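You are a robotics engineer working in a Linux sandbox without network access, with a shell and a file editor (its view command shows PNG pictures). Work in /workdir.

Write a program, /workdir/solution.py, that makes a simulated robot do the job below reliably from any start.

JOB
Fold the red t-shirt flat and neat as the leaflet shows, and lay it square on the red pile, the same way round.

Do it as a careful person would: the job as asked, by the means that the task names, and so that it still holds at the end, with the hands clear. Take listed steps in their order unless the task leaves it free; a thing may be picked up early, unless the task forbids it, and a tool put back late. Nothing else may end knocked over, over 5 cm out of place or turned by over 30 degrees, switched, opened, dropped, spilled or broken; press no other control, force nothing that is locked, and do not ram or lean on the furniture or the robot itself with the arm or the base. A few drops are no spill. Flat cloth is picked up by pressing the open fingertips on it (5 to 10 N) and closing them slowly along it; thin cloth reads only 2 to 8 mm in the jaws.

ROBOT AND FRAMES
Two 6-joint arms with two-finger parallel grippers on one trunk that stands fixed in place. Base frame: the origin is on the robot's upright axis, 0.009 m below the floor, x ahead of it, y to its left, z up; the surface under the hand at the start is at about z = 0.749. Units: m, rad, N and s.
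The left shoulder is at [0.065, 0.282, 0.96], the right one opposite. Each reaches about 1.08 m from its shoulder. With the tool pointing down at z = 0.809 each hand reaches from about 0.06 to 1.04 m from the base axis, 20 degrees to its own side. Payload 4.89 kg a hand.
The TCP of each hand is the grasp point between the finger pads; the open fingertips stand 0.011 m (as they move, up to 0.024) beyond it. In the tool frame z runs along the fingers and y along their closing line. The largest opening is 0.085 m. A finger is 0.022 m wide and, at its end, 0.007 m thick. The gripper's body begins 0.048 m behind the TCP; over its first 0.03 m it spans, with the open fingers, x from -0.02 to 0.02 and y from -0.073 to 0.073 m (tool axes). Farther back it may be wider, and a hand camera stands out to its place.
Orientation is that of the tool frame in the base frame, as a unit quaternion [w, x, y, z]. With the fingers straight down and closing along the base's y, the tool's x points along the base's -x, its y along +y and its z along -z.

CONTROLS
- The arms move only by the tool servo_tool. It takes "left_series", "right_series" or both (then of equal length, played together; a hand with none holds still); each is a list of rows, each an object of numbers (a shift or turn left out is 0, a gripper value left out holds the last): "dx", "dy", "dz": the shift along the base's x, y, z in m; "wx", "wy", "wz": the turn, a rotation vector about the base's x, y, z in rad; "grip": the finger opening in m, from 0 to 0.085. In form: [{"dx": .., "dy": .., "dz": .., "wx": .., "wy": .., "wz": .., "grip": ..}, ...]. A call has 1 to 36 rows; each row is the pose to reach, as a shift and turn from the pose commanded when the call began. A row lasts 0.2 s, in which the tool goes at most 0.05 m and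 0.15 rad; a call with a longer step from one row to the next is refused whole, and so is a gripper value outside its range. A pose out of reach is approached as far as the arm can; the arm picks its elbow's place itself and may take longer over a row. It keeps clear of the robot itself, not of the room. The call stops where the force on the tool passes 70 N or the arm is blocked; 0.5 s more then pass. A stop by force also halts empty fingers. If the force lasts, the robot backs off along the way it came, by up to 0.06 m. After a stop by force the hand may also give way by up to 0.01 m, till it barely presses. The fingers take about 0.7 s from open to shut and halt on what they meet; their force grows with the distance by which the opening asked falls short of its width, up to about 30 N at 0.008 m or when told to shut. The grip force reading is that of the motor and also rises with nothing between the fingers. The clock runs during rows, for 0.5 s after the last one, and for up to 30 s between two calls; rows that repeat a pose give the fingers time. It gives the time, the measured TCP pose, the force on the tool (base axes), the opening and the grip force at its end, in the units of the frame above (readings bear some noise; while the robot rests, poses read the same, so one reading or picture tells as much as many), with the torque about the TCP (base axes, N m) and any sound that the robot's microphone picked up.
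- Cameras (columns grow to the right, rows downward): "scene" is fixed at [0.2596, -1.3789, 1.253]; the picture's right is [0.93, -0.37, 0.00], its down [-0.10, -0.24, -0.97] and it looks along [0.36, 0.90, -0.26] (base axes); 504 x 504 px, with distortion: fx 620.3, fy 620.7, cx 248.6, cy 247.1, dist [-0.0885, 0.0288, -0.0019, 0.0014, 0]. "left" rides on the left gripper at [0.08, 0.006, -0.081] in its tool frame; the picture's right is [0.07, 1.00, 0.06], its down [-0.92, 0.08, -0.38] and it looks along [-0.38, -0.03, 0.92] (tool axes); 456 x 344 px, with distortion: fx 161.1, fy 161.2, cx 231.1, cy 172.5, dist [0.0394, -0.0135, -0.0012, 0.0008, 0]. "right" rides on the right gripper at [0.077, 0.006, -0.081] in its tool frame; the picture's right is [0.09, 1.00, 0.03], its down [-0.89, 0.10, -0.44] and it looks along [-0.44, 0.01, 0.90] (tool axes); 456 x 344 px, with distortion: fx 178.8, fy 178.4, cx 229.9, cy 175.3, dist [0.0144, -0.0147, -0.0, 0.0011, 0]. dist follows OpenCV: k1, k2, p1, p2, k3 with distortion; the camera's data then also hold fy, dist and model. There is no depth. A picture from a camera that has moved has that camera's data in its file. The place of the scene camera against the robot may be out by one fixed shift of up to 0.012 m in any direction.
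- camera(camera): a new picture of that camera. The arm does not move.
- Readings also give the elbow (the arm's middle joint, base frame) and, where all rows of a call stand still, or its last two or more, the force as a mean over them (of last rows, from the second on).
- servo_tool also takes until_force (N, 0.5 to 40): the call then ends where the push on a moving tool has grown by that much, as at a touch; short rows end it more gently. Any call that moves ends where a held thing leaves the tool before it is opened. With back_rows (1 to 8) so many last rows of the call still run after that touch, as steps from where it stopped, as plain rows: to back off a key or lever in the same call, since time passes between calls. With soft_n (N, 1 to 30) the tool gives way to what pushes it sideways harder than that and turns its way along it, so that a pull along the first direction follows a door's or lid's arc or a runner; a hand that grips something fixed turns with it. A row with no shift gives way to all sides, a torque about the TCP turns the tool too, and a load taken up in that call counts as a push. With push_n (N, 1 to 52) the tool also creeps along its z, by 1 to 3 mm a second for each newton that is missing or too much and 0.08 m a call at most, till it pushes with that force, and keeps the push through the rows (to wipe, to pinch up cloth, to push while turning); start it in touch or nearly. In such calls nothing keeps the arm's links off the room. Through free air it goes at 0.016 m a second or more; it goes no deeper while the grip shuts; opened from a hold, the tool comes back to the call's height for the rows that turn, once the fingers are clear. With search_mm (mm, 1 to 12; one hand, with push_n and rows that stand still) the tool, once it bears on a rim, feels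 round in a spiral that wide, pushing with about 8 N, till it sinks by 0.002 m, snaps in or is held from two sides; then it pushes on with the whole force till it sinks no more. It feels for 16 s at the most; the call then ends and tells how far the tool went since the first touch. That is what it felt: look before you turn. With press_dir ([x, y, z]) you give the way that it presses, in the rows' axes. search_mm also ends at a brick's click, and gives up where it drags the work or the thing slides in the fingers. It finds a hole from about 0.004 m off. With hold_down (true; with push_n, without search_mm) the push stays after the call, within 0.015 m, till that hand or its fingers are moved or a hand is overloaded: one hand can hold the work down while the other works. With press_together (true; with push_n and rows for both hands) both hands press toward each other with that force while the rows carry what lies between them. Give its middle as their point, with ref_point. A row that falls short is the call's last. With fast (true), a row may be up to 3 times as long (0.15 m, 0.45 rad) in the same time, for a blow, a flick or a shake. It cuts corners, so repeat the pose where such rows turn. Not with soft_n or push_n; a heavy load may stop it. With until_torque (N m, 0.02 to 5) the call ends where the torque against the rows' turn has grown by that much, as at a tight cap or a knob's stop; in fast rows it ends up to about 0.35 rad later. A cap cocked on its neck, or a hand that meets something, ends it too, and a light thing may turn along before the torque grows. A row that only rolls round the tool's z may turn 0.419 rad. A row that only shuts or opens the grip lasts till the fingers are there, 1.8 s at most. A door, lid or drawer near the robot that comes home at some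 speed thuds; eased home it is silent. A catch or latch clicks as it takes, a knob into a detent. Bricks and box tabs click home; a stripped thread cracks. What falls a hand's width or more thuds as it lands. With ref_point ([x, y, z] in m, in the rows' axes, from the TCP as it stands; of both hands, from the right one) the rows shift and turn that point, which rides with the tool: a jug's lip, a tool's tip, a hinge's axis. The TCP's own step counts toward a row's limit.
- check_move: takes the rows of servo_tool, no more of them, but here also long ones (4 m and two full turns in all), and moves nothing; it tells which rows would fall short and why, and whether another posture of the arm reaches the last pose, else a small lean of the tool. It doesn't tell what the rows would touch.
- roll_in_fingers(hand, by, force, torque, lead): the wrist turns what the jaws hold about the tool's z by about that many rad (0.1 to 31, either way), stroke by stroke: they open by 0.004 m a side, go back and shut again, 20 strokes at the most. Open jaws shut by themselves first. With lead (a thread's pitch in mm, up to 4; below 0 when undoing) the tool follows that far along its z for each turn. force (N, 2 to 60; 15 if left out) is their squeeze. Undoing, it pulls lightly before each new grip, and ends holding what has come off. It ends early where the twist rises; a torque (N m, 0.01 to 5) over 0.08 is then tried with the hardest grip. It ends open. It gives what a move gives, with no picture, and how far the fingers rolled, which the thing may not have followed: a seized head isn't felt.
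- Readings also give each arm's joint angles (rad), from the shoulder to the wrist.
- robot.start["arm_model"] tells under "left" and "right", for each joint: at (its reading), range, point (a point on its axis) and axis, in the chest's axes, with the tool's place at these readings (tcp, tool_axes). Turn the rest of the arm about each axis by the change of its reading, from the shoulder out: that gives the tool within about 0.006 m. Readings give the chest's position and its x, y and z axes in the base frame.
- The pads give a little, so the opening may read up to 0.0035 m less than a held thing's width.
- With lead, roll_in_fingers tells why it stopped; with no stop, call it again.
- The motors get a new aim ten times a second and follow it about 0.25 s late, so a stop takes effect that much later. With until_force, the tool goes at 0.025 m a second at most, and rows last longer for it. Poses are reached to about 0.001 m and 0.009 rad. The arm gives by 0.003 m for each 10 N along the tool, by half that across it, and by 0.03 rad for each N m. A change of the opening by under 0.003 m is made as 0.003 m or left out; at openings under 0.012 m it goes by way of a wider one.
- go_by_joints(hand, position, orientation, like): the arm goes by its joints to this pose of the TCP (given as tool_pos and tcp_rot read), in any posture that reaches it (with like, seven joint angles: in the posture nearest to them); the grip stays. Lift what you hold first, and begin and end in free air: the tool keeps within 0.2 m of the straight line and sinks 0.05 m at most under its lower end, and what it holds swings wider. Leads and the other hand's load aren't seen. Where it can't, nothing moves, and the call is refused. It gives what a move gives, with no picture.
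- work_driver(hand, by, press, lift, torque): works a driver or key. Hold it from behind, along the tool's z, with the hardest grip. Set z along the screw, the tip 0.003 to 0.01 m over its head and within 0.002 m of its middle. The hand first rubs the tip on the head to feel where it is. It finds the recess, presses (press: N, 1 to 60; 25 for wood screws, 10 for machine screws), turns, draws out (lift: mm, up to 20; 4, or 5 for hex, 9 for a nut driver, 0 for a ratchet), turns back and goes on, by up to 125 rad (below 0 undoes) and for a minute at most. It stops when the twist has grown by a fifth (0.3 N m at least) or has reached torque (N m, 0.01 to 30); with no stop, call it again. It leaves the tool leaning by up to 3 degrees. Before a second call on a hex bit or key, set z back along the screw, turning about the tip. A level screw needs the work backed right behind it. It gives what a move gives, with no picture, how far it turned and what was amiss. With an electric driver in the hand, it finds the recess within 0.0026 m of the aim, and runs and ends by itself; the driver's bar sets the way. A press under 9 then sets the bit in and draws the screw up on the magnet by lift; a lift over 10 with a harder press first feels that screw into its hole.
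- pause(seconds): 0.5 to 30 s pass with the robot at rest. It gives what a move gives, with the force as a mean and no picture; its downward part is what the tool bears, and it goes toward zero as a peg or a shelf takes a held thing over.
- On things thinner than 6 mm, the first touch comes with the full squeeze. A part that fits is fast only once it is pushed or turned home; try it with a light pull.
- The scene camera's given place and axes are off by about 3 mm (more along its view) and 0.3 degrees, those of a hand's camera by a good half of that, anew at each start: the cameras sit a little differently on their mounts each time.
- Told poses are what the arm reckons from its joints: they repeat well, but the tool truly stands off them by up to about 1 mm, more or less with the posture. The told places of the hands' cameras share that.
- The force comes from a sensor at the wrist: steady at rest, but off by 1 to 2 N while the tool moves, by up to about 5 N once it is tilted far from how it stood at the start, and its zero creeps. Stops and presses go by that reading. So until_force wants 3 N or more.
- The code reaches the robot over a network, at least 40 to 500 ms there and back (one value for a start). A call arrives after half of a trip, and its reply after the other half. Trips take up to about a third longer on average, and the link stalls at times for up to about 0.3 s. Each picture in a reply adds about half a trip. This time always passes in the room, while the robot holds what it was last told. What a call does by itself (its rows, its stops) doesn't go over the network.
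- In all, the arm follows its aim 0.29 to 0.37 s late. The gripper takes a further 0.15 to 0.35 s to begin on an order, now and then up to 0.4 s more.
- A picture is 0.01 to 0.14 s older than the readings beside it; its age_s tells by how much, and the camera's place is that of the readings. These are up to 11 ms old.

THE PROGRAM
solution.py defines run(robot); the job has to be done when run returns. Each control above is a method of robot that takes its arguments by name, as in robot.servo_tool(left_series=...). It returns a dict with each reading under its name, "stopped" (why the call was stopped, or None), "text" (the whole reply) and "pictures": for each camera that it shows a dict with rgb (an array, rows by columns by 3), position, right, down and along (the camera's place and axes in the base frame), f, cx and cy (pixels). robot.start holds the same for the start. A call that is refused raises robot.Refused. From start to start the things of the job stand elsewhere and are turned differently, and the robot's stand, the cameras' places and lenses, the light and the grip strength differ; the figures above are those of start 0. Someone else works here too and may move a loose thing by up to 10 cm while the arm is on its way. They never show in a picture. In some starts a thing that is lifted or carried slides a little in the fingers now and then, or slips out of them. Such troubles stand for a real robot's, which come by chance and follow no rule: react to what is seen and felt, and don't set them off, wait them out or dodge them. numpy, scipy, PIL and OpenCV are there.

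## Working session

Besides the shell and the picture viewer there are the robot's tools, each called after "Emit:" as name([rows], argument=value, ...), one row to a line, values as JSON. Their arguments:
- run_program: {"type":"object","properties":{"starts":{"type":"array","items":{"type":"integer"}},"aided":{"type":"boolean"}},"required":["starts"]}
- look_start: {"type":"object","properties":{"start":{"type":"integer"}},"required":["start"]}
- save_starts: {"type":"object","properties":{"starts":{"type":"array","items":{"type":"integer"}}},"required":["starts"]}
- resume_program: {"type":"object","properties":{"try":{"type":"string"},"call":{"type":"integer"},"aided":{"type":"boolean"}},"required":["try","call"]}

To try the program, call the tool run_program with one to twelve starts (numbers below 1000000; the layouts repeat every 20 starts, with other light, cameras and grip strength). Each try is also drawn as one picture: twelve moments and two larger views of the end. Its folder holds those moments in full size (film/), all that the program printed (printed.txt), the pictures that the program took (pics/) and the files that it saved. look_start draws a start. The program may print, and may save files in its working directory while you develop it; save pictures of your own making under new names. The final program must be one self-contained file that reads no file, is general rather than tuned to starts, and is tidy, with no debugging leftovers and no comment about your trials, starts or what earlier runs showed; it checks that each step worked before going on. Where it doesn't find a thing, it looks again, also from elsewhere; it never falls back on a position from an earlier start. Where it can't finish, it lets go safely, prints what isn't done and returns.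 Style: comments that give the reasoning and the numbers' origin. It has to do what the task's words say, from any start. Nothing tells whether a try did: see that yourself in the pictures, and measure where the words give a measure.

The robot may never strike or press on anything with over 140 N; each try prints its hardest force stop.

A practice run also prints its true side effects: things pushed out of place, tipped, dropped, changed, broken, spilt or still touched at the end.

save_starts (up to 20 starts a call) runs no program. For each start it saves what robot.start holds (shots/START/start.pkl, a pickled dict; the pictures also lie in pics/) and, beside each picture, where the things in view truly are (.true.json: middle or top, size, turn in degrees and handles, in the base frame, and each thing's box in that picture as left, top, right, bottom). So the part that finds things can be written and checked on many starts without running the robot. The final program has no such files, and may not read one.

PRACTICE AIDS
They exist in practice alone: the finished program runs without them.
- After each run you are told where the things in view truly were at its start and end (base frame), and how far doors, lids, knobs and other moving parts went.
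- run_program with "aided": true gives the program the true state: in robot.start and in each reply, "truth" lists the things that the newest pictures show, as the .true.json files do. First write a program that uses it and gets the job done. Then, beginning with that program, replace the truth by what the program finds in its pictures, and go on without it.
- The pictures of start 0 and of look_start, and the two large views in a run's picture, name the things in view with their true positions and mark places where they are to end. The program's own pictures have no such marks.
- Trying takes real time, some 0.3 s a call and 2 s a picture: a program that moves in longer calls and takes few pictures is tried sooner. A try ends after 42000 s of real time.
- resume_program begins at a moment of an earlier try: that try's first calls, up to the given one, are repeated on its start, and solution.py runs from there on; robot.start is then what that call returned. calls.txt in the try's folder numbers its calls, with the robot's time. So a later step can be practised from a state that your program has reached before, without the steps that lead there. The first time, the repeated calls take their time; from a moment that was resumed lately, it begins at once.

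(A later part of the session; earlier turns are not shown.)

```bash
cd /workdir && wc -l src/*.py && cat build.sh && cat src/a_head.py && cat src/c_arms.py
```

```text
   73 src/a_head.py
  234 src/b_vision.py
   66 src/base0.py
  437 src/c_arms.py
  123 src/d_shirt.py
   41 src/dev.py
   11 src/e1.py
   11 src/e2.py
   81 src/e3.py
    8 src/e4.py
  125 src/e_scout.py
  129 src/f_moves.py
  379 src/g_job.py
   16 src/x1.py
   40 src/x2.py
   18 src/x3.py
   40 src/x4.py
   32 src/x5.py
 1864 total
#!/bin/bash
cd /workdir/src; cat a_head.py b_vision.py c_arms.py d_shirt.py e_scout.py f_moves.py g_job.py "$@" > ../solution.py; python3 -m py_compile ../solution.py
"""Fold the red t-shirt as the leaflet shows and lay it on the pile."""
import itertools

import cv2
import numpy as np
from scipy import ndimage, optimize
from scipy.spatial import cKDTree
from scipy.spatial.transform import Rotation

HANDS = ('left', 'right')
SIDE = {'left': 1, 'right': -1}

# Sizes of the things, in m, as the cameras measure them.
TABLE_SIZE = (0.70, 1.20)
LEAFLET_SIZE = (0.193, 0.42)
LEAFLET_HEIGHT = 0.265
LEAFLET_LEAN = 0.135           # how far its top edge stands behind its foot
ROUGH_TABLE_Z = 0.745          # the task's figure; good to 15 mm, so it is then felt


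class Setback(Exception):
    """A step did not work, but looking again and going on may mend it."""


class GiveUp(Exception):
    """The job cannot be finished."""


# ---------------------------------------------------------------- plane geometry

def unit(v):
    return np.asarray(v, float) / np.linalg.norm(v)


def heading(angle):
    return np.array([np.cos(angle), np.sin(angle)])


def angle_of(v):
    return np.arctan2(v[1], v[0])


def wrap(angle):
    return (angle + np.pi) % (2 * np.pi) - np.pi


def left_of(v):
    return np.array([-v[1], v[0]])


class Frame:
    """A place and a heading on the table; with a size, the rectangle around it."""

    def __init__(self, centre, angle, size=(0, 0)):
        self.centre = np.array(centre, float)
        self.angle = float(angle)
        self.size = np.array(size, float)
        self.axes = np.array([heading(angle), left_of(heading(angle))])

    def local(self, points):
        return (np.asarray(points)[..., :2] - self.centre) @ self.axes.T

    def world(self, points):
        return np.asarray(points) @ self.axes + self.centre

    def outside(self, points):
        """Distance of points from the rectangle, below zero within it."""
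        over = np.abs(self.local(points)) - self.size / 2
        return np.linalg.norm(np.maximum(over, 0), axis=-1) + np.minimum(over.max(-1), 0)

    def corners(self):
        return self.world(self.size / 2 * [[1, 1], [-1, 1], [-1, -1], [1, -1]])


# ---------------------------------------------------------------- the arms' shape and reach
#
# A pose is six numbers: the place of the shut fingertips, the yaw of the line along which
# the fingers close (0: along y), and the level direction in which the fingers lean, as long
# as their angle from the vertical. Blending such numbers never winds the wrist the long way.

# Lengths between the joint axes, from robot.start['arm_model'].
UPPER_ARM, FOREARM, WRIST_INSET, WRIST_LINK, WRIST_TO_TCP = 0.425, 0.392, 0.134, 0.100, 0.242
TCP_TO_TIP = 0.024
REACH = UPPER_ARM + FOREARM - 0.008     # short of the straight elbow, where the arm crawls
ROLL_RANGE = 2.9                        # the last joint ends at 3.05 rad
BALLS = np.array([0.06, 0.06, 0.06, 0.07, 0.07, 0.05, 0.05, 0.05,    # upper arm, elbow, forearm
                  0.06, 0.06, 0.06, 0.05, 0.045,                     # wrist and gripper body
                  0.03, 0.026, 0.026, 0.02])                         # camera, knuckles, fingers
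# The robot keeps an arm 3 cm off the other's upper arm, and a gripper 5.5 cm.
GUARD = np.outer(np.arange(len(BALLS)) < 4, np.where(np.arange(len(BALLS)) < 11, 0.03, 0.055))
NEAREST = BALLS + BALLS[:, None] + np.maximum(GUARD, GUARD.T)
UP = np.array([0, 0, 1.0])


def rotation_of(poses):
    flat = poses.reshape(-1, 6)
    lean = Rotation.from_rotvec(np.c_[flat[:, 5], -flat[:, 4], np.zeros(len(flat))])
    turned = (lean * Rotation.from_rotvec(flat[:, 3:4] * UP)).as_matrix()
    return (turned * [-1, 1, -1]).reshape(poses.shape[:-1] + (3, 3))


def pose_from(tcp, rotation):
    fingers = rotation[:, 2]
    slope = np.hypot(*fingers[:2])
    pose = np.r_[tcp + TCP_TO_TIP * fingers, 0, fingers[:2] * np.arctan2(slope, -fingers[2]) / max(slope, 1e-9)]
    rest = rotation_of(pose).T @ rotation
    pose[3] = -angle_of(rest[:, 0])
    return pose


def pose_at(xy, z, closing, lean=(0, 0)):
    """The pose with the fingertips at a place, closing along a level direction."""
    return np.r_[xy, z, angle_of(closing) - np.pi / 2, lean]


def raised(pose, by):
    return pose + np.r_[0, 0, by, 0, 0, 0]


def withdrawn(poses):
    """Where hands go after letting go: back along their fingers, then up."""
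    back = np.array(poses)
    back[..., :3] -= 0.045 * rotation_of(back)[..., 2]
    return np.stack([back, raised(back, 0.08)], -2)


def tip_rise(opening):
    """How far open fingertips stand back from shut ones: 13 mm wide open, on 57 mm links."""
    return 0.057 - np.sqrt(0.057 ** 2 - (opening / 2 - 0.0063) ** 2)


class Arm:
    """Where an arm's links are in a pose, elbow up."""

    def __init__(self, hand, start):
        self.side = SIDE[hand]
        self.base = np.add(start['arm_model'][hand]['point'][0], start['chest position'])

    def shape(self, poses):
        """Middles of balls that cover the arm, its overreach, and its joints' spare travel."""
        rotation = rotation_of(poses)
        tool_x, tool_y, tool_z = np.moveaxis(rotation, -1, 0)
        tip = poses[..., :3]
        wrist = tip - (WRIST_TO_TCP + TCP_TO_TIP) * tool_z
        out = wrist - self.base
        radius = np.maximum(np.hypot(out[..., 0], out[..., 1]), 0.14)
        bearing = np.arctan2(out[..., 1], out[..., 0]) + self.side * np.arcsin(WRIST_INSET / radius)
        ahead = np.stack([np.cos(bearing), np.sin(bearing), 0 * bearing], -1)
        across = np.cross(UP, ahead)
        link = np.cross(tool_z, across)
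        off_singular = np.linalg.norm(link, axis=-1)
        link /= np.maximum(off_singular, 1e-6)[..., None]
        knee = wrist - WRIST_LINK * link
        run, rise = ((knee - self.base) * ahead).sum(-1), knee[..., 2] - self.base[2]
        span = np.hypot(run, rise)
        lift = np.arctan2(rise, run) + np.arccos(np.clip(
            (UPPER_ARM ** 2 + span ** 2 - FOREARM ** 2) / (2 * UPPER_ARM * span), -1, 1))
        upper = UPPER_ARM * (np.cos(lift)[..., None] * ahead + np.sin(lift)[..., None] * UP)
        inset = -self.side * WRIST_INSET * across
        elbow, end = self.base + upper, knee - inset
        balls = [self.base + inset + f * upper for f in (0.05, 0.38, 0.7, 1)]
        balls += [elbow + f * (end - elbow) for f in (0, 0.25, 0.5, 0.75, 1)]
        balls += [knee, wrist, tip - 0.19 * tool_z, tip - 0.12 * tool_z, tip - 0.11 * tool_z + 0.085 * tool_x,
                  tip - 0.075 * tool_z + 0.04 * tool_y, tip - 0.075 * tool_z - 0.04 * tool_y, tip - 0.02 * tool_z]
        roll = np.arctan2((np.cross(link, tool_x) * tool_z).sum(-1), -(link * tool_x).sum(-1))
        wound = poses[..., 3] - bearing
        roll = wound + wrap(roll - wound)
        balls = np.stack(balls, -2)
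        off_trunk = np.hypot(balls[..., 0], balls[..., 1]) - BALLS - np.where(balls[..., 2] < 1.1, 0.1, 0.04)
        spare = np.minimum.reduce([span - 0.25, radius - 0.25, 0.3 * (off_singular - 0.45),
                                   0.3 * (ROLL_RANGE - np.abs(roll)), off_trunk.min(-1)])
        return balls, span - REACH, spare

    def drawn_in(self, poses, margin=0):
        """The poses, each brought toward the shoulder by as much as it is out of reach."""
        poses = np.array(poses, float)
        for _ in range(4):
            out = poses[..., :2] - self.base[:2]
            over = np.maximum(self.shape(poses)[1] + margin, 0)
            poses[..., :2] -= out * (over / np.linalg.norm(out, axis=-1))[..., None]
        return poses


def gap_between(balls, other):
    apart = np.sqrt(np.abs((balls ** 2).sum(-1)[..., :, None] + (other ** 2).sum(-1)[..., None, :]
                           - 2 * balls @ np.swapaxes(other, -1, -2)))
    return (apart - NEAREST).min((-1, -2))


class Room:
    """What has been found out about the table and the things on it."""

    def __init__(self):
        self.z = ROUGH_TABLE_Z
        self.table = self.leaflet = self.pile = None
        self.pile_height = 0.065

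    def gap(self, balls):
        """The least clearance of an arm from the things; fingers may touch table and pile."""
        height = balls[..., 2] - self.z
        gap = (height - BALLS)[..., :-1].min(-1) + 0.015
        if self.pile:
            apart = np.maximum(self.pile.outside(balls), height - self.pile_height + 0.015)
            gap = np.minimum(gap, (apart - BALLS)[..., :-1].min(-1))
            # Tall furniture stands 0.12 m beyond the table's end that is farther from the pile;
            # beside the robot its handles halve that distance.
            ahead, aside = np.moveaxis(self.table.local(balls), -1, 0)
            beyond = -np.sign(self.table.local(self.pile.centre)[1]) * aside - TABLE_SIZE[1] / 2
            gap = np.minimum(gap, (np.where(ahead < -0.55, 0.06, 0.12) - beyond - BALLS).min(-1))
        if self.leaflet:
            behind_foot = self.leaflet.local(balls)[..., 0] + LEAFLET_SIZE[0] / 2
            off_face = (height * LEAFLET_LEAN - behind_foot * LEAFLET_HEIGHT) / np.hypot(LEAFLET_LEAN, LEAFLET_HEIGHT)
            apart = np.maximum.reduce([self.leaflet.outside(balls), height - LEAFLET_HEIGHT, off_face])
            gap = np.minimum(gap, (apart - BALLS).min(-1) - 0.015)
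        return gap

    def free(self, points):
        """How far points on the table are from its rim, the pile and the leaflet."""
        return np.minimum.reduce([-self.table.outside(points), self.pile.outside(points),
                                  self.leaflet.outside(points) - 0.01])

    def spots(self, margin):
        """Places on the table, 3 cm apart, with that much free room around them."""
        spots = self.table.world(lattice(*(np.arange(-size / 2, size / 2, 0.03) for size in TABLE_SIZE)))
        return spots[self.free(spots) > margin]


# ---------------------------------------------------------------- choosing hands and leans

IMPOSSIBLE = 100.0
LEVEL_LEANS = np.radians([0, 8, -8, 16, -16, 24, -24, 32, -32])
FREE_LEANS = np.array([[0, 0]] + [np.radians(tilt) * heading(a) for tilt in (12, 25, 40, 58)
                                  for a in np.radians(np.arange(0, 360, 36))])


def tightness(gap):
    """The cost of a clearance: nothing from 4 cm on, and prohibitive below zero."""
    return np.where(gap < 0, IMPOSSIBLE * (1 - gap), (np.maximum(0.04 - gap, 0) / 0.04) ** 2)


class Planner:
    """Fits wished-for tracks of poses to the arms.

    Fingers that press on the table must both touch it, so in a track's `pressed` stages a
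    hand may lean only about its closing line; in the others any way. A hand may also be
    turned by half a turn, and by `turns` where the closing line is not critical.
    """

    def __init__(self, arms, room):
        self.arms, self.room = arms, room

    def choices(self, hand, tracks, pressed, turn):
        """For tracks (..., stage, 6): poses (..., stage, lean, 6), their balls and their costs."""
        arm = self.arms[hand]
        tracks = np.array(tracks, float)
        yaw = np.unwrap(tracks[..., 3], axis=-1) + turn
        out = tracks[..., :2] - arm.base[:2]
        wound = yaw - np.arctan2(out[..., 1], out[..., 0]) - 0.2 * arm.side
        middle = (wound.max(-1, keepdims=True) + wound.min(-1, keepdims=True)) / 2
        tracks[..., 3] = yaw + wrap(middle) - middle
        leans = np.broadcast_to(FREE_LEANS, tracks.shape[:-1] + FREE_LEANS.shape).copy()
        level = np.resize(LEVEL_LEANS, len(FREE_LEANS))[:, None]
        weight = np.ones((tracks.shape[-2], 1))
        for stage in pressed:
            leans[..., stage, :, :] = level * np.moveaxis(heading(tracks[..., stage, 3]), 0, -1)[..., None, :]
            weight[stage] = 8
        poses = np.repeat(tracks[..., None, :], len(FREE_LEANS), -2)
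        poses[..., 4:] += leans
        balls, over, spare = arm.shape(poses)
        gap = np.minimum.reduce([self.room.gap(balls), spare, -4 * over])
        return poses, balls, tightness(gap) + weight * (leans ** 2).sum(-1)

    def rough_cost(self, tracks, pressed=(0,)):
        """The cost of many sets of tracks (set, track, stage, 6), the arms taken one by one."""
        cost = {hand: np.min([self.choices(hand, tracks, pressed, turn)[2].min(-1).sum(-1)
                              for turn in (0, np.pi)], 0) for hand in HANDS}
        return np.min([sum(cost[hand][:, k] for k, hand in enumerate(order))
                       for order in itertools.permutations(HANDS, np.shape(tracks)[1])], 0)

    def plan(self, tracks, pressed=(0,), turns=(0,), orders=None, held=False):
        """The cheapest way to follow one or two tracks: its cost, and poses for each hand.

        `orders` lists which hands may take the tracks. With `held`, the yaws stay as given.
        """
        best = (np.inf, None)
        for order in orders or itertools.permutations(HANDS, len(tracks)):
            ways = []
            for hand, track in zip(order, tracks):
                found = [(3 * turn ** 2, *self.choices(hand, track, pressed, turn + half))
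                         for turn in turns for half in ((0,) if held else (0, np.pi))]
                ways.append([(way[0] + way[3].min(-1).sum(), *way) for way in found])
            for pair in sorted(itertools.product(*ways), key=lambda pair: sum(way[0] for way in pair))[:12]:
                if sum(way[0] for way in pair) >= best[0] or best[1] and max(way[0] for way in pair) > IMPOSSIBLE:
                    break
                cost, poses = self.together(order, [way[2:] for way in pair])
                cost += sum(way[1] for way in pair)
                if cost < best[0]:
                    best = (cost, dict(zip(order, poses)))
        return best

    def gap(self, order, poses):
        """The least clearance of these hands in poses (hand, ..., 6), from all that limits them."""
        shapes = [self.arms[hand].shape(part) for hand, part in zip(order, poses)]
        gaps = [np.minimum.reduce([self.room.gap(balls), spare, -4 * over]) for balls, over, spare in shapes]
        return np.minimum.reduce(gaps + [gap_between(shapes[0][0], other[0]) for other in shapes[1:]])

    def together(self, order, ways):
        """Stage by stage, the leans that keep the arms apart, on the way too, and change least."""
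        total, chosen = 0, []
        extra = np.zeros((len(ways), 1, 2))
        stages = len(ways[0][0])
        for stage in range(stages):
            poses, balls, costs = (np.array([way[k][stage] for way in ways]) for k in range(3))
            leans = poses[..., 4:] - poses[:, :1, 4:]
            costs += 0.5 * ((leans - extra) ** 2).sum(-1)
            for thorough in (False, True):
                if thorough:
                    joint = costs[0] if len(ways) == 1 else (
                        costs[0][:, None] + costs[1] + tightness(gap_between(balls[0][:, None], balls[1])))
                    picks = np.array(np.unravel_index(np.argsort(joint, axis=None)[:40], joint.shape))
                else:
                    picks = costs.argmin(1, keepdims=True)
                ends = np.take_along_axis(poses, picks[..., None], 1)[:, :, None]
                before = chosen[-1][:, None, None] if chosen else ends
                passed = before + (ends - before) * np.linspace(0.2, 1, 5)[:, None]
                if chosen and stage == stages - 1:
                    away = [self.arms[hand].drawn_in(withdrawn(end[:, 0]), 0.01) for hand, end in zip(order, ends)]
                    passed = np.concatenate([passed, away], 2)
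                gap = self.gap(order, passed).min(-1)
                cost = np.take_along_axis(costs, picks, 1).sum(0) + tightness(gap)
                if gap[0] > 0.035 or costs.min(1).max() > IMPOSSIBLE:
                    break
            total += cost.min()
            extra = np.take_along_axis(leans, picks[:, cost.argmin(), None, None], 1)
            chosen.append(ends[:, cost.argmin(), 0])
            if total > IMPOSSIBLE:
                break
        return total, np.swapaxes(chosen, 0, 1)


# ---------------------------------------------------------------- moving and looking

ROW_SHIFT, ROW_TURN, CALL_ROWS = 0.044, 0.14, 36      # just inside servo_tool's limits
WIDE_OPEN = 0.085
PRESS_N = 7                                           # the task asks for 5 to 10 N on cloth


class Hands:
    """The robot's controls in terms of poses."""

    def __init__(self, robot, room):
        self.robot, self.room = robot, room
        self.arms = {hand: Arm(hand, robot.start) for hand in HANDS}
        self.pose = {}
        self.note(robot.start)

    def note(self, reply):
        self.reply = reply
        for hand in HANDS:
            rotation = Rotation.from_quat(np.roll(reply[hand + '_tcp_rot'], -1)).as_matrix()
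            # Of the yaws a whole turn apart, only one lies within the last joint's range.
            pose = pose_from(np.array(reply[hand + '_tool_pos']), rotation)
            poses = pose + np.outer((0, 1, -1), (0, 0, 0, 2 * np.pi, 0, 0))
            self.pose[hand] = poses[self.arms[hand].shape(poses)[2].argmax()]

    def width(self, hand):
        return self.reply[hand + '_width']

    def force(self, hand):
        return np.array(self.reply[hand + '_ft_force'])

    def home(self, hand):
        """Where a hand waits: as far out to its own side as the room allows."""
        arm = self.arms[hand]
        poses = np.array([np.r_[arm.base + [0.42, aside * arm.side, 0.17], 0, 0, 0]
                          for aside in np.arange(0.03 if self.room.pile else -WRIST_INSET, -0.26, -0.02)])
        return poses[np.minimum(self.room.gap(arm.shape(poses)[0]), 0.04).argmax()]

    def blend(self, tracks, pace=ROW_SHIFT):
        """Poses row by row from where the hands are through the stages of their tracks."""
        stops = np.array([np.vstack([self.pose[hand], track]) for hand, track in tracks.items()])
        paces = np.broadcast_to(pace, stops.shape[1] - 1)
        rows = []
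        for k, step in enumerate(paces):
            leg = stops[:, k + 1] - stops[:, k]
            turn = np.hypot(leg[:, 3], np.linalg.norm(leg[:, 4:], axis=1)).max() * 1.15
            count = int(np.ceil(max(np.linalg.norm(leg[:, :3], axis=1).max() / step,
                                    turn / (ROW_TURN * max(1, step / ROW_SHIFT)), 1)))
            rows += [stops[:, k] + leg * (n + 1) / count for n in range(count)]
        return dict(zip(tracks, np.swapaxes(rows, 0, 1)))

    def play(self, rows, grip=None, **options):
        """Run rows of poses; `grip` is one opening or one for each row. True if a touch ended it."""
        count = len(next(iter(rows.values())))
        for first in range(0, count, CALL_ROWS):
            part = slice(first, first + CALL_ROWS)
            series = {}
            for hand, poses in rows.items():
                poses = np.vstack([self.pose[hand], poses[part]])
                rotation = rotation_of(poses)
                tcp = poses[:, :3] - TCP_TO_TIP * rotation[:, :, 2]
                steps = np.c_[tcp[1:] - tcp[0], Rotation.from_matrix(rotation[1:] @ rotation[0].T).as_rotvec()]
                if grip is not None:
                    steps = np.c_[steps, np.broadcast_to(grip, count)[part]]
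                series[hand + '_series'] = [dict(zip(('dx', 'dy', 'dz', 'wx', 'wy', 'wz', 'grip'), step))
                                            for step in steps.tolist()]
            try:
                self.note(self.robot.servo_tool(**series, **options))
            except self.robot.Refused as refusal:
                raise Setback(f'a move was refused: {refusal}')
            stopped = self.reply['stopped']
            if stopped and 'as much as was asked' in stopped:
                return True
            if stopped:
                raise Setback(stopped)
            short = max(np.linalg.norm(self.pose[hand][:3] - poses[part][-1][:3]) for hand, poses in rows.items())
            if short > 0.015 and 'push_n' not in options:
                raise Setback(f'a hand fell short by {short:.3f} m')
        return False

    def follow(self, tracks, pace=ROW_SHIFT, grip=None, **options):
        if np.max(pace) > ROW_SHIFT:
            options['fast'] = True
        return self.play(self.blend(tracks, pace), grip, **options)

    def clearance(self, rows):
        """The least gap along rows of poses, for the arms against each other and the things."""
        shapes = [self.arms[hand].shape(np.atleast_2d(rows.get(hand, self.pose[hand]))) for hand in HANDS]
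        return min(gap_between(shapes[0][0], shapes[1][0]).min(),
                   *(min(self.room.gap(balls).min(), spare.min() + 0.02) for balls, _, spare in shapes))

    def go(self, goals, grip=None, then=None):
        """Bring empty hands to poses through free air. A hand with no goal makes way, also for
        the tracks `then` that are to follow."""
        goals = dict(goals)
        for hand in HANDS:
            if hand not in goals:
                other, = goals
                ahead = self.blend({other: np.vstack([goals[other], *(then or {}).values()])})[other]
                crowded = gap_between(self.arms[other].shape(ahead)[0], self.arms[hand].shape(self.pose[hand])[0])
                goals[hand] = self.home(hand) if crowded.min() < 0.08 else self.pose[hand]
        best = (-np.inf, None)
        for height, *styles in itertools.product((0.13, 0.34), *[('direct', 'early', 'late', 'by home')] * 2):
            tracks = {}
            for hand, style in zip(HANDS, styles):
                leave, arrive = (raised(pose, max(0, self.room.z + height - pose[2]))
                                 for pose in (self.pose[hand], goals[hand]))
                middle = {'direct': (leave + arrive) / 2, 'early': arrive, 'late': leave,
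                          'by home': self.home(hand)}[style]
                tracks[hand] = [leave, middle, arrive, goals[hand]]
            rows = {hand: self.arms[hand].drawn_in(poses) for hand, poses in self.blend(tracks, 0.04).items()}
            worth = min(self.clearance(rows), 0.03) - 2e-4 * len(rows['left'])
            if worth > best[0]:
                best = (worth, rows)
        if self.clearance(best[1]) < min(self.clearance({}), 0) - 0.015:
            log('noway', self.pose, goals, self.clearance(best[1]), self.clearance(goals))
            raise Setback('no clear way for the hands')
        self.play(best[1], grip)

    def picture(self, hand):
        """A picture from a hand's camera, with a mask of what the robot itself hides in it."""
        picture = dict(self.robot.camera(camera=hand)['pictures'][hand])
        rows, cols = picture['rgb'].shape[:2]
        pixels = np.stack(np.meshgrid(np.arange(1.5, cols, 4), np.arange(1.5, rows, 4)), -1)
        lens = np.array([[picture['f'], 0, picture['cx']], [0, picture.get('fy', picture['f']), picture['cy']], [0, 0, 1]])
        flat = cv2.undistortPoints(pixels.reshape(-1, 1, 2), lens, np.array(picture.get('dist', (0,) * 5), float))[:, 0]
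        rays = np.c_[flat, np.ones(len(flat))] @ np.array([picture['right'], picture['down'], picture['along']])
        rays /= np.linalg.norm(rays, axis=1, keepdims=True)
        # Its own fingers hide all beyond the line from the lens over the fingertips' edge.
        rotation = rotation_of(self.pose[hand])
        to_edge = (self.pose[hand][:3] - picture['position']) @ rotation + [0.015, 0, 0.002]
        in_tool = rays @ rotation
        hidden = in_tool[:, 0] * to_edge[2] < in_tool[:, 2] * to_edge[0]
        for other in HANDS:
            balls = self.arms[other].shape(self.pose[other])[0] - picture['position']
            for ball, radius in list(zip(balls, BALLS + 0.025))[:9 if other == hand else None]:
                hidden |= rays @ ball > np.sqrt(max(ball @ ball - radius ** 2, 0))
        picture['hidden'] = cv2.resize(hidden.reshape(pixels.shape[:2]).astype(np.uint8), (cols, rows),
                                       interpolation=cv2.INTER_NEAREST)
        return picture

    def viewpoint(self, hand, target, height, over=None):
        """A pose from which a hand's camera sees the target from as nearly above `over` as the
        arm allows, and its cost. The clear part of the picture lies around the fingers' direction."""
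        arm = self.arms[hand]
        over = target if over is None else over
        out = unit(over - arm.base[:2])
        back, turn, tilt, higher = lattice(np.arange(-0.06, 0.7, 0.03), np.radians([0, 25, -25, 50, -50]),
                                           np.radians([0, 7]), [0, 0.08, 0.16]).reshape(-1, 4).T
        lens = np.c_[over - back[:, None] * out, self.room.z + height + higher]
        yaw = angle_of(out) + turn
        aim = target - lens[:, :2]
        slope = np.maximum(np.linalg.norm(aim, axis=1), 1e-6)
        lean = aim * (np.arctan2(slope, height + higher) / slope)[:, None] + (heading(yaw) * (tilt - 0.06)).T
        poses = np.c_[lens, yaw, lean]
        poses[:, :3] += rotation_of(poses) @ [-0.078, 0, 0.105]
        balls, too_far, spare = arm.shape(poses)
        cost = (0.1 * tightness(np.minimum.reduce([self.room.gap(balls), spare, -4 * too_far]))
                + np.abs(back) + 0.02 * np.abs(turn) + 0.3 * tilt + 0.6 * higher)
        return cost.min(), poses[cost.argmin()]

    def look(self, target, height, over=None, hands=HANDS):
        """A picture of a place on the table, taken by the hand that has the better view."""
        views = {hand: self.viewpoint(hand, target, height, over) for hand in hands}
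        hand = min(views, key=lambda hand: views[hand][0] + 0.05 * np.linalg.norm(views[hand][1][:3] - self.home(hand)[:3]))
        goals = {other: self.home(other) for other in HANDS}
        goals[hand] = views[hand][1]
        self.go(goals)
        return self.picture(hand)
```

```bash
cd /workdir && cat src/f_moves.py
```

```text
# ---------------------------------------------------------------- the tracks of each step
#
# Each step is laid out in the shirt's frame, so that it can be tried on paper for any place
# on the table. A track begins where the finger on the cloth stands during the pinch.

BITE = 0.025                   # from the cloth's edge to that finger
LAYER = 0.0028                 # fingertips on the flat shirt's two layers stand 5.6 mm high
SLOPE_SHARE = 0.55
HANG = LENGTH + 0.035          # held this high by any edge, the shirt clears the table
LET_GO_LEAN = np.radians(35)   # fingers that point back along the cloth leave its edge flat
HANGING_LEAN = np.radians(35)
LYING_LEAN = np.radians(55)
LONGEST_LEAN = np.arctan2(WRIST_TO_TCP + TCP_TO_TIP, WRIST_LINK)    # puts the hand in line with the arm
CORNER_OPENING = 0.056
DIAG, HOLD, SWING = 1, 0.022, 0.01


def pinch_pose(spot, z, inward, layers=2, opening=PINCH_OPENING):
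    """Open fingers with one tip on a spot of the cloth. They lean so that the other tip,
    beyond the cloth's edge, is just clear of the table."""
    slope = (SLOPE_SHARE * layers * LAYER) / opening
    return pose_at(spot - inward * opening / 2, z + 0.005, inward, slope * inward)


def carried(before, after, stages):
    """Stages between two pairs of poses, in which the pair turns about its middle as one body."""
    pairs = np.array([before, after])
    middles = pairs[..., :2].mean(1, keepdims=True)
    pairs[..., :2] -= middles
    turn = wrap(angle_of(pairs[1, 0]) - angle_of(pairs[0, 0]))
    pairs[1, :, 3] = pairs[0, :, 3] + turn + wrap(pairs[1, :, 3] - pairs[0, :, 3] - turn)
    poses = np.zeros((2, stages, 6))
    for k, share in enumerate(np.linspace(0, 1, stages + 2)[1:-1]):
        for pair, middle, weight, angle in zip(pairs, middles, (1 - share, share), turn * np.array([share, share - 1])):
            axes = Frame((0, 0), angle).axes
            poses[:, k] += weight * np.c_[middle + pair[:, :2] @ axes, pair[:, 2], pair[:, 3] + angle, pair[:, 4:] @ axes]
    return poses


def joined(first, second, stages=3):
    """Two pairs of tracks, with the carry from the one to the other."""
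    first, second = np.array(first), np.array(second)
    return np.concatenate([first, carried(first[:, -1], second[:, 0], stages), second], 1)


def lay_tracks(frame, z, span=2 * (HALF_WIDTH - BITE), closing=((1, 0), (1, 0))):
    """Lay the hanging shirt down a 45 degree slope, so that it trails behind the hands."""
    end = BITE - TOP
    stages = ((end + HANG, HANG, 0), (end + HANG / 2, HANG / 2, 0), (end + 0.05, 0.045, 0.7), (end, 0.016, 0.7))
    return [[pose_at(frame.world((along, side * span / 2)), z + height, across @ frame.axes,
                     share * LET_GO_LEAN * frame.axes[0]) for along, height, share in stages]
            for side, across in zip((1, -1), closing)]


def fold_tracks(spots, landings, z, layers, stages):
    """Carry cloth over a crease. The arc is a quarter flatter than a circle, or it would lift the crease."""
    return [[pinch_pose(spot, z, unit(landing - spot), layers)]
            + [pose_at(spot + (landing - spot) * (1 - np.cos(np.pi * share)) / 2,
                       z + 0.005 + share * (2 * layers * LAYER + 0.003)
                       + 0.375 * np.linalg.norm(landing - spot) * np.sin(np.pi * share),
                       landing - spot, share * LET_GO_LEAN * unit(spot - landing))
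               for share in np.linspace(0, 1, stages)[1:]] for spot, landing in zip(spots, landings)]


def within_edges(sight, spot, *outward):
    """The spot, moved till it is one bite from the true edges in these directions."""
    for direction in outward if sight else ():
        spot = sight.edge(spot, direction) - BITE * direction
    return spot


def side_tracks(frame, z, side, sight=None, stages=3):
    """One hand takes the hem's corner, the other the cuff near its upper corner."""
    up, out = frame.axes * [[1], [side]]
    hem, cuff = frame.world(HALF_OUTLINE[[0, 3]] * [1, side])
    if sight:
        cuff = sight.rim[np.argmax(sight.rim @ (out + 0.25 * up))]
    spots = np.array([within_edges(sight, hem + BITE * (up - out), out, -up),
                      within_edges(sight, cuff - 0.012 * up, out) - (0 if sight else BITE) * out])
    landings = frame.world(frame.local(spots) * [1, -1] + [0, 2 * side * CREASE])
    return fold_tracks(spots, landings, z, 2, stages)


def hem_tracks(frame, z, sight=None, stages=3):
    """Both hands take the hem by the creases; it ends 1 cm short of the collar's top, as on the pile."""
    spots = np.array([within_edges(sight, frame.world((BITE - TOP, side * (CREASE - BITE))),
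                                   side * frame.axes[1], -frame.axes[0]) for side in (1, -1)])
    landings = frame.world(np.c_[np.full(2, TOP - 0.01 - BITE), frame.local(spots)[:, 1]])
    return fold_tracks(spots, landings, z, 4, stages)


def lift_tracks(frame, z, sight=None):
    """Peel the folded shirt off the table by the two corners of its last crease."""
    up = frame.axes[0]
    tracks = []
    for side in (1, -1):
        out = side * frame.axes[1]
        spot = within_edges(sight, frame.world((BITE, side * (CREASE - BITE))), -up, out)
        tracks.append([pinch_pose(spot, z, unit(up - DIAG * out), 4, CORNER_OPENING)]
                      + [pose_at(spot + along * up, z + height, up - DIAG * (1 - share) * out, -share * HANGING_LEAN * out)
                         for along, height, share in ((0.04, 0.13, 0.8), (0.16, 0.3, 1))])
    return tracks


def pile_track(pile, z, side, span, overshoot, reaching=None):
    """Draw the hanging shirt from the pile's far edge to its near one, which turns it over.

    The hand rolls a quarter turn with the cloth. `reaching` is the direction in which the
    fingers point if the arm needs its whole length.
    """
    up, inward = pile.axes * [[1], [-side]]
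    far = FOLDED_SIZE[0] / 2 + overshoot
    end = HOLD - FOLDED_SIZE[0] / 2 + min(overshoot + SWING, 0)
    hanging = HANGING_LEAN * inward if reaching is None else LONGEST_LEAN * reaching
    lying = LYING_LEAN * (unit(up + DIAG * inward) if reaching is None else reaching)
    stages = ((far - 0.12, 0.245, 0), (far, 0.235, 0), ((far + end) / 2, 0.125, 0.3), (end + 0.025, 0.04, 0.85), (end, 0.02, 1))
    return [pose_at(pile.world((along, side * span / 2)), z + height,
                    (share - 1) * side * left_of(unit(hanging)) - share * unit(lying), hanging + share * (lying - hanging))
            for along, height, share in stages]


def slide_tracks(frame, goal, z, spots):
    """Fingertips that press on these spots of the shirt shift and turn it into another frame."""
    turn = wrap(goal.angle - frame.angle)
    frames = [Frame(frame.centre + share * (goal.centre - frame.centre), frame.angle + share * turn)
              for share in np.linspace(0, 1, 5)]
    return [[pose_at(at.world(spot), z + 0.005, at.axes[1]) for at in frames] for spot in spots]
```

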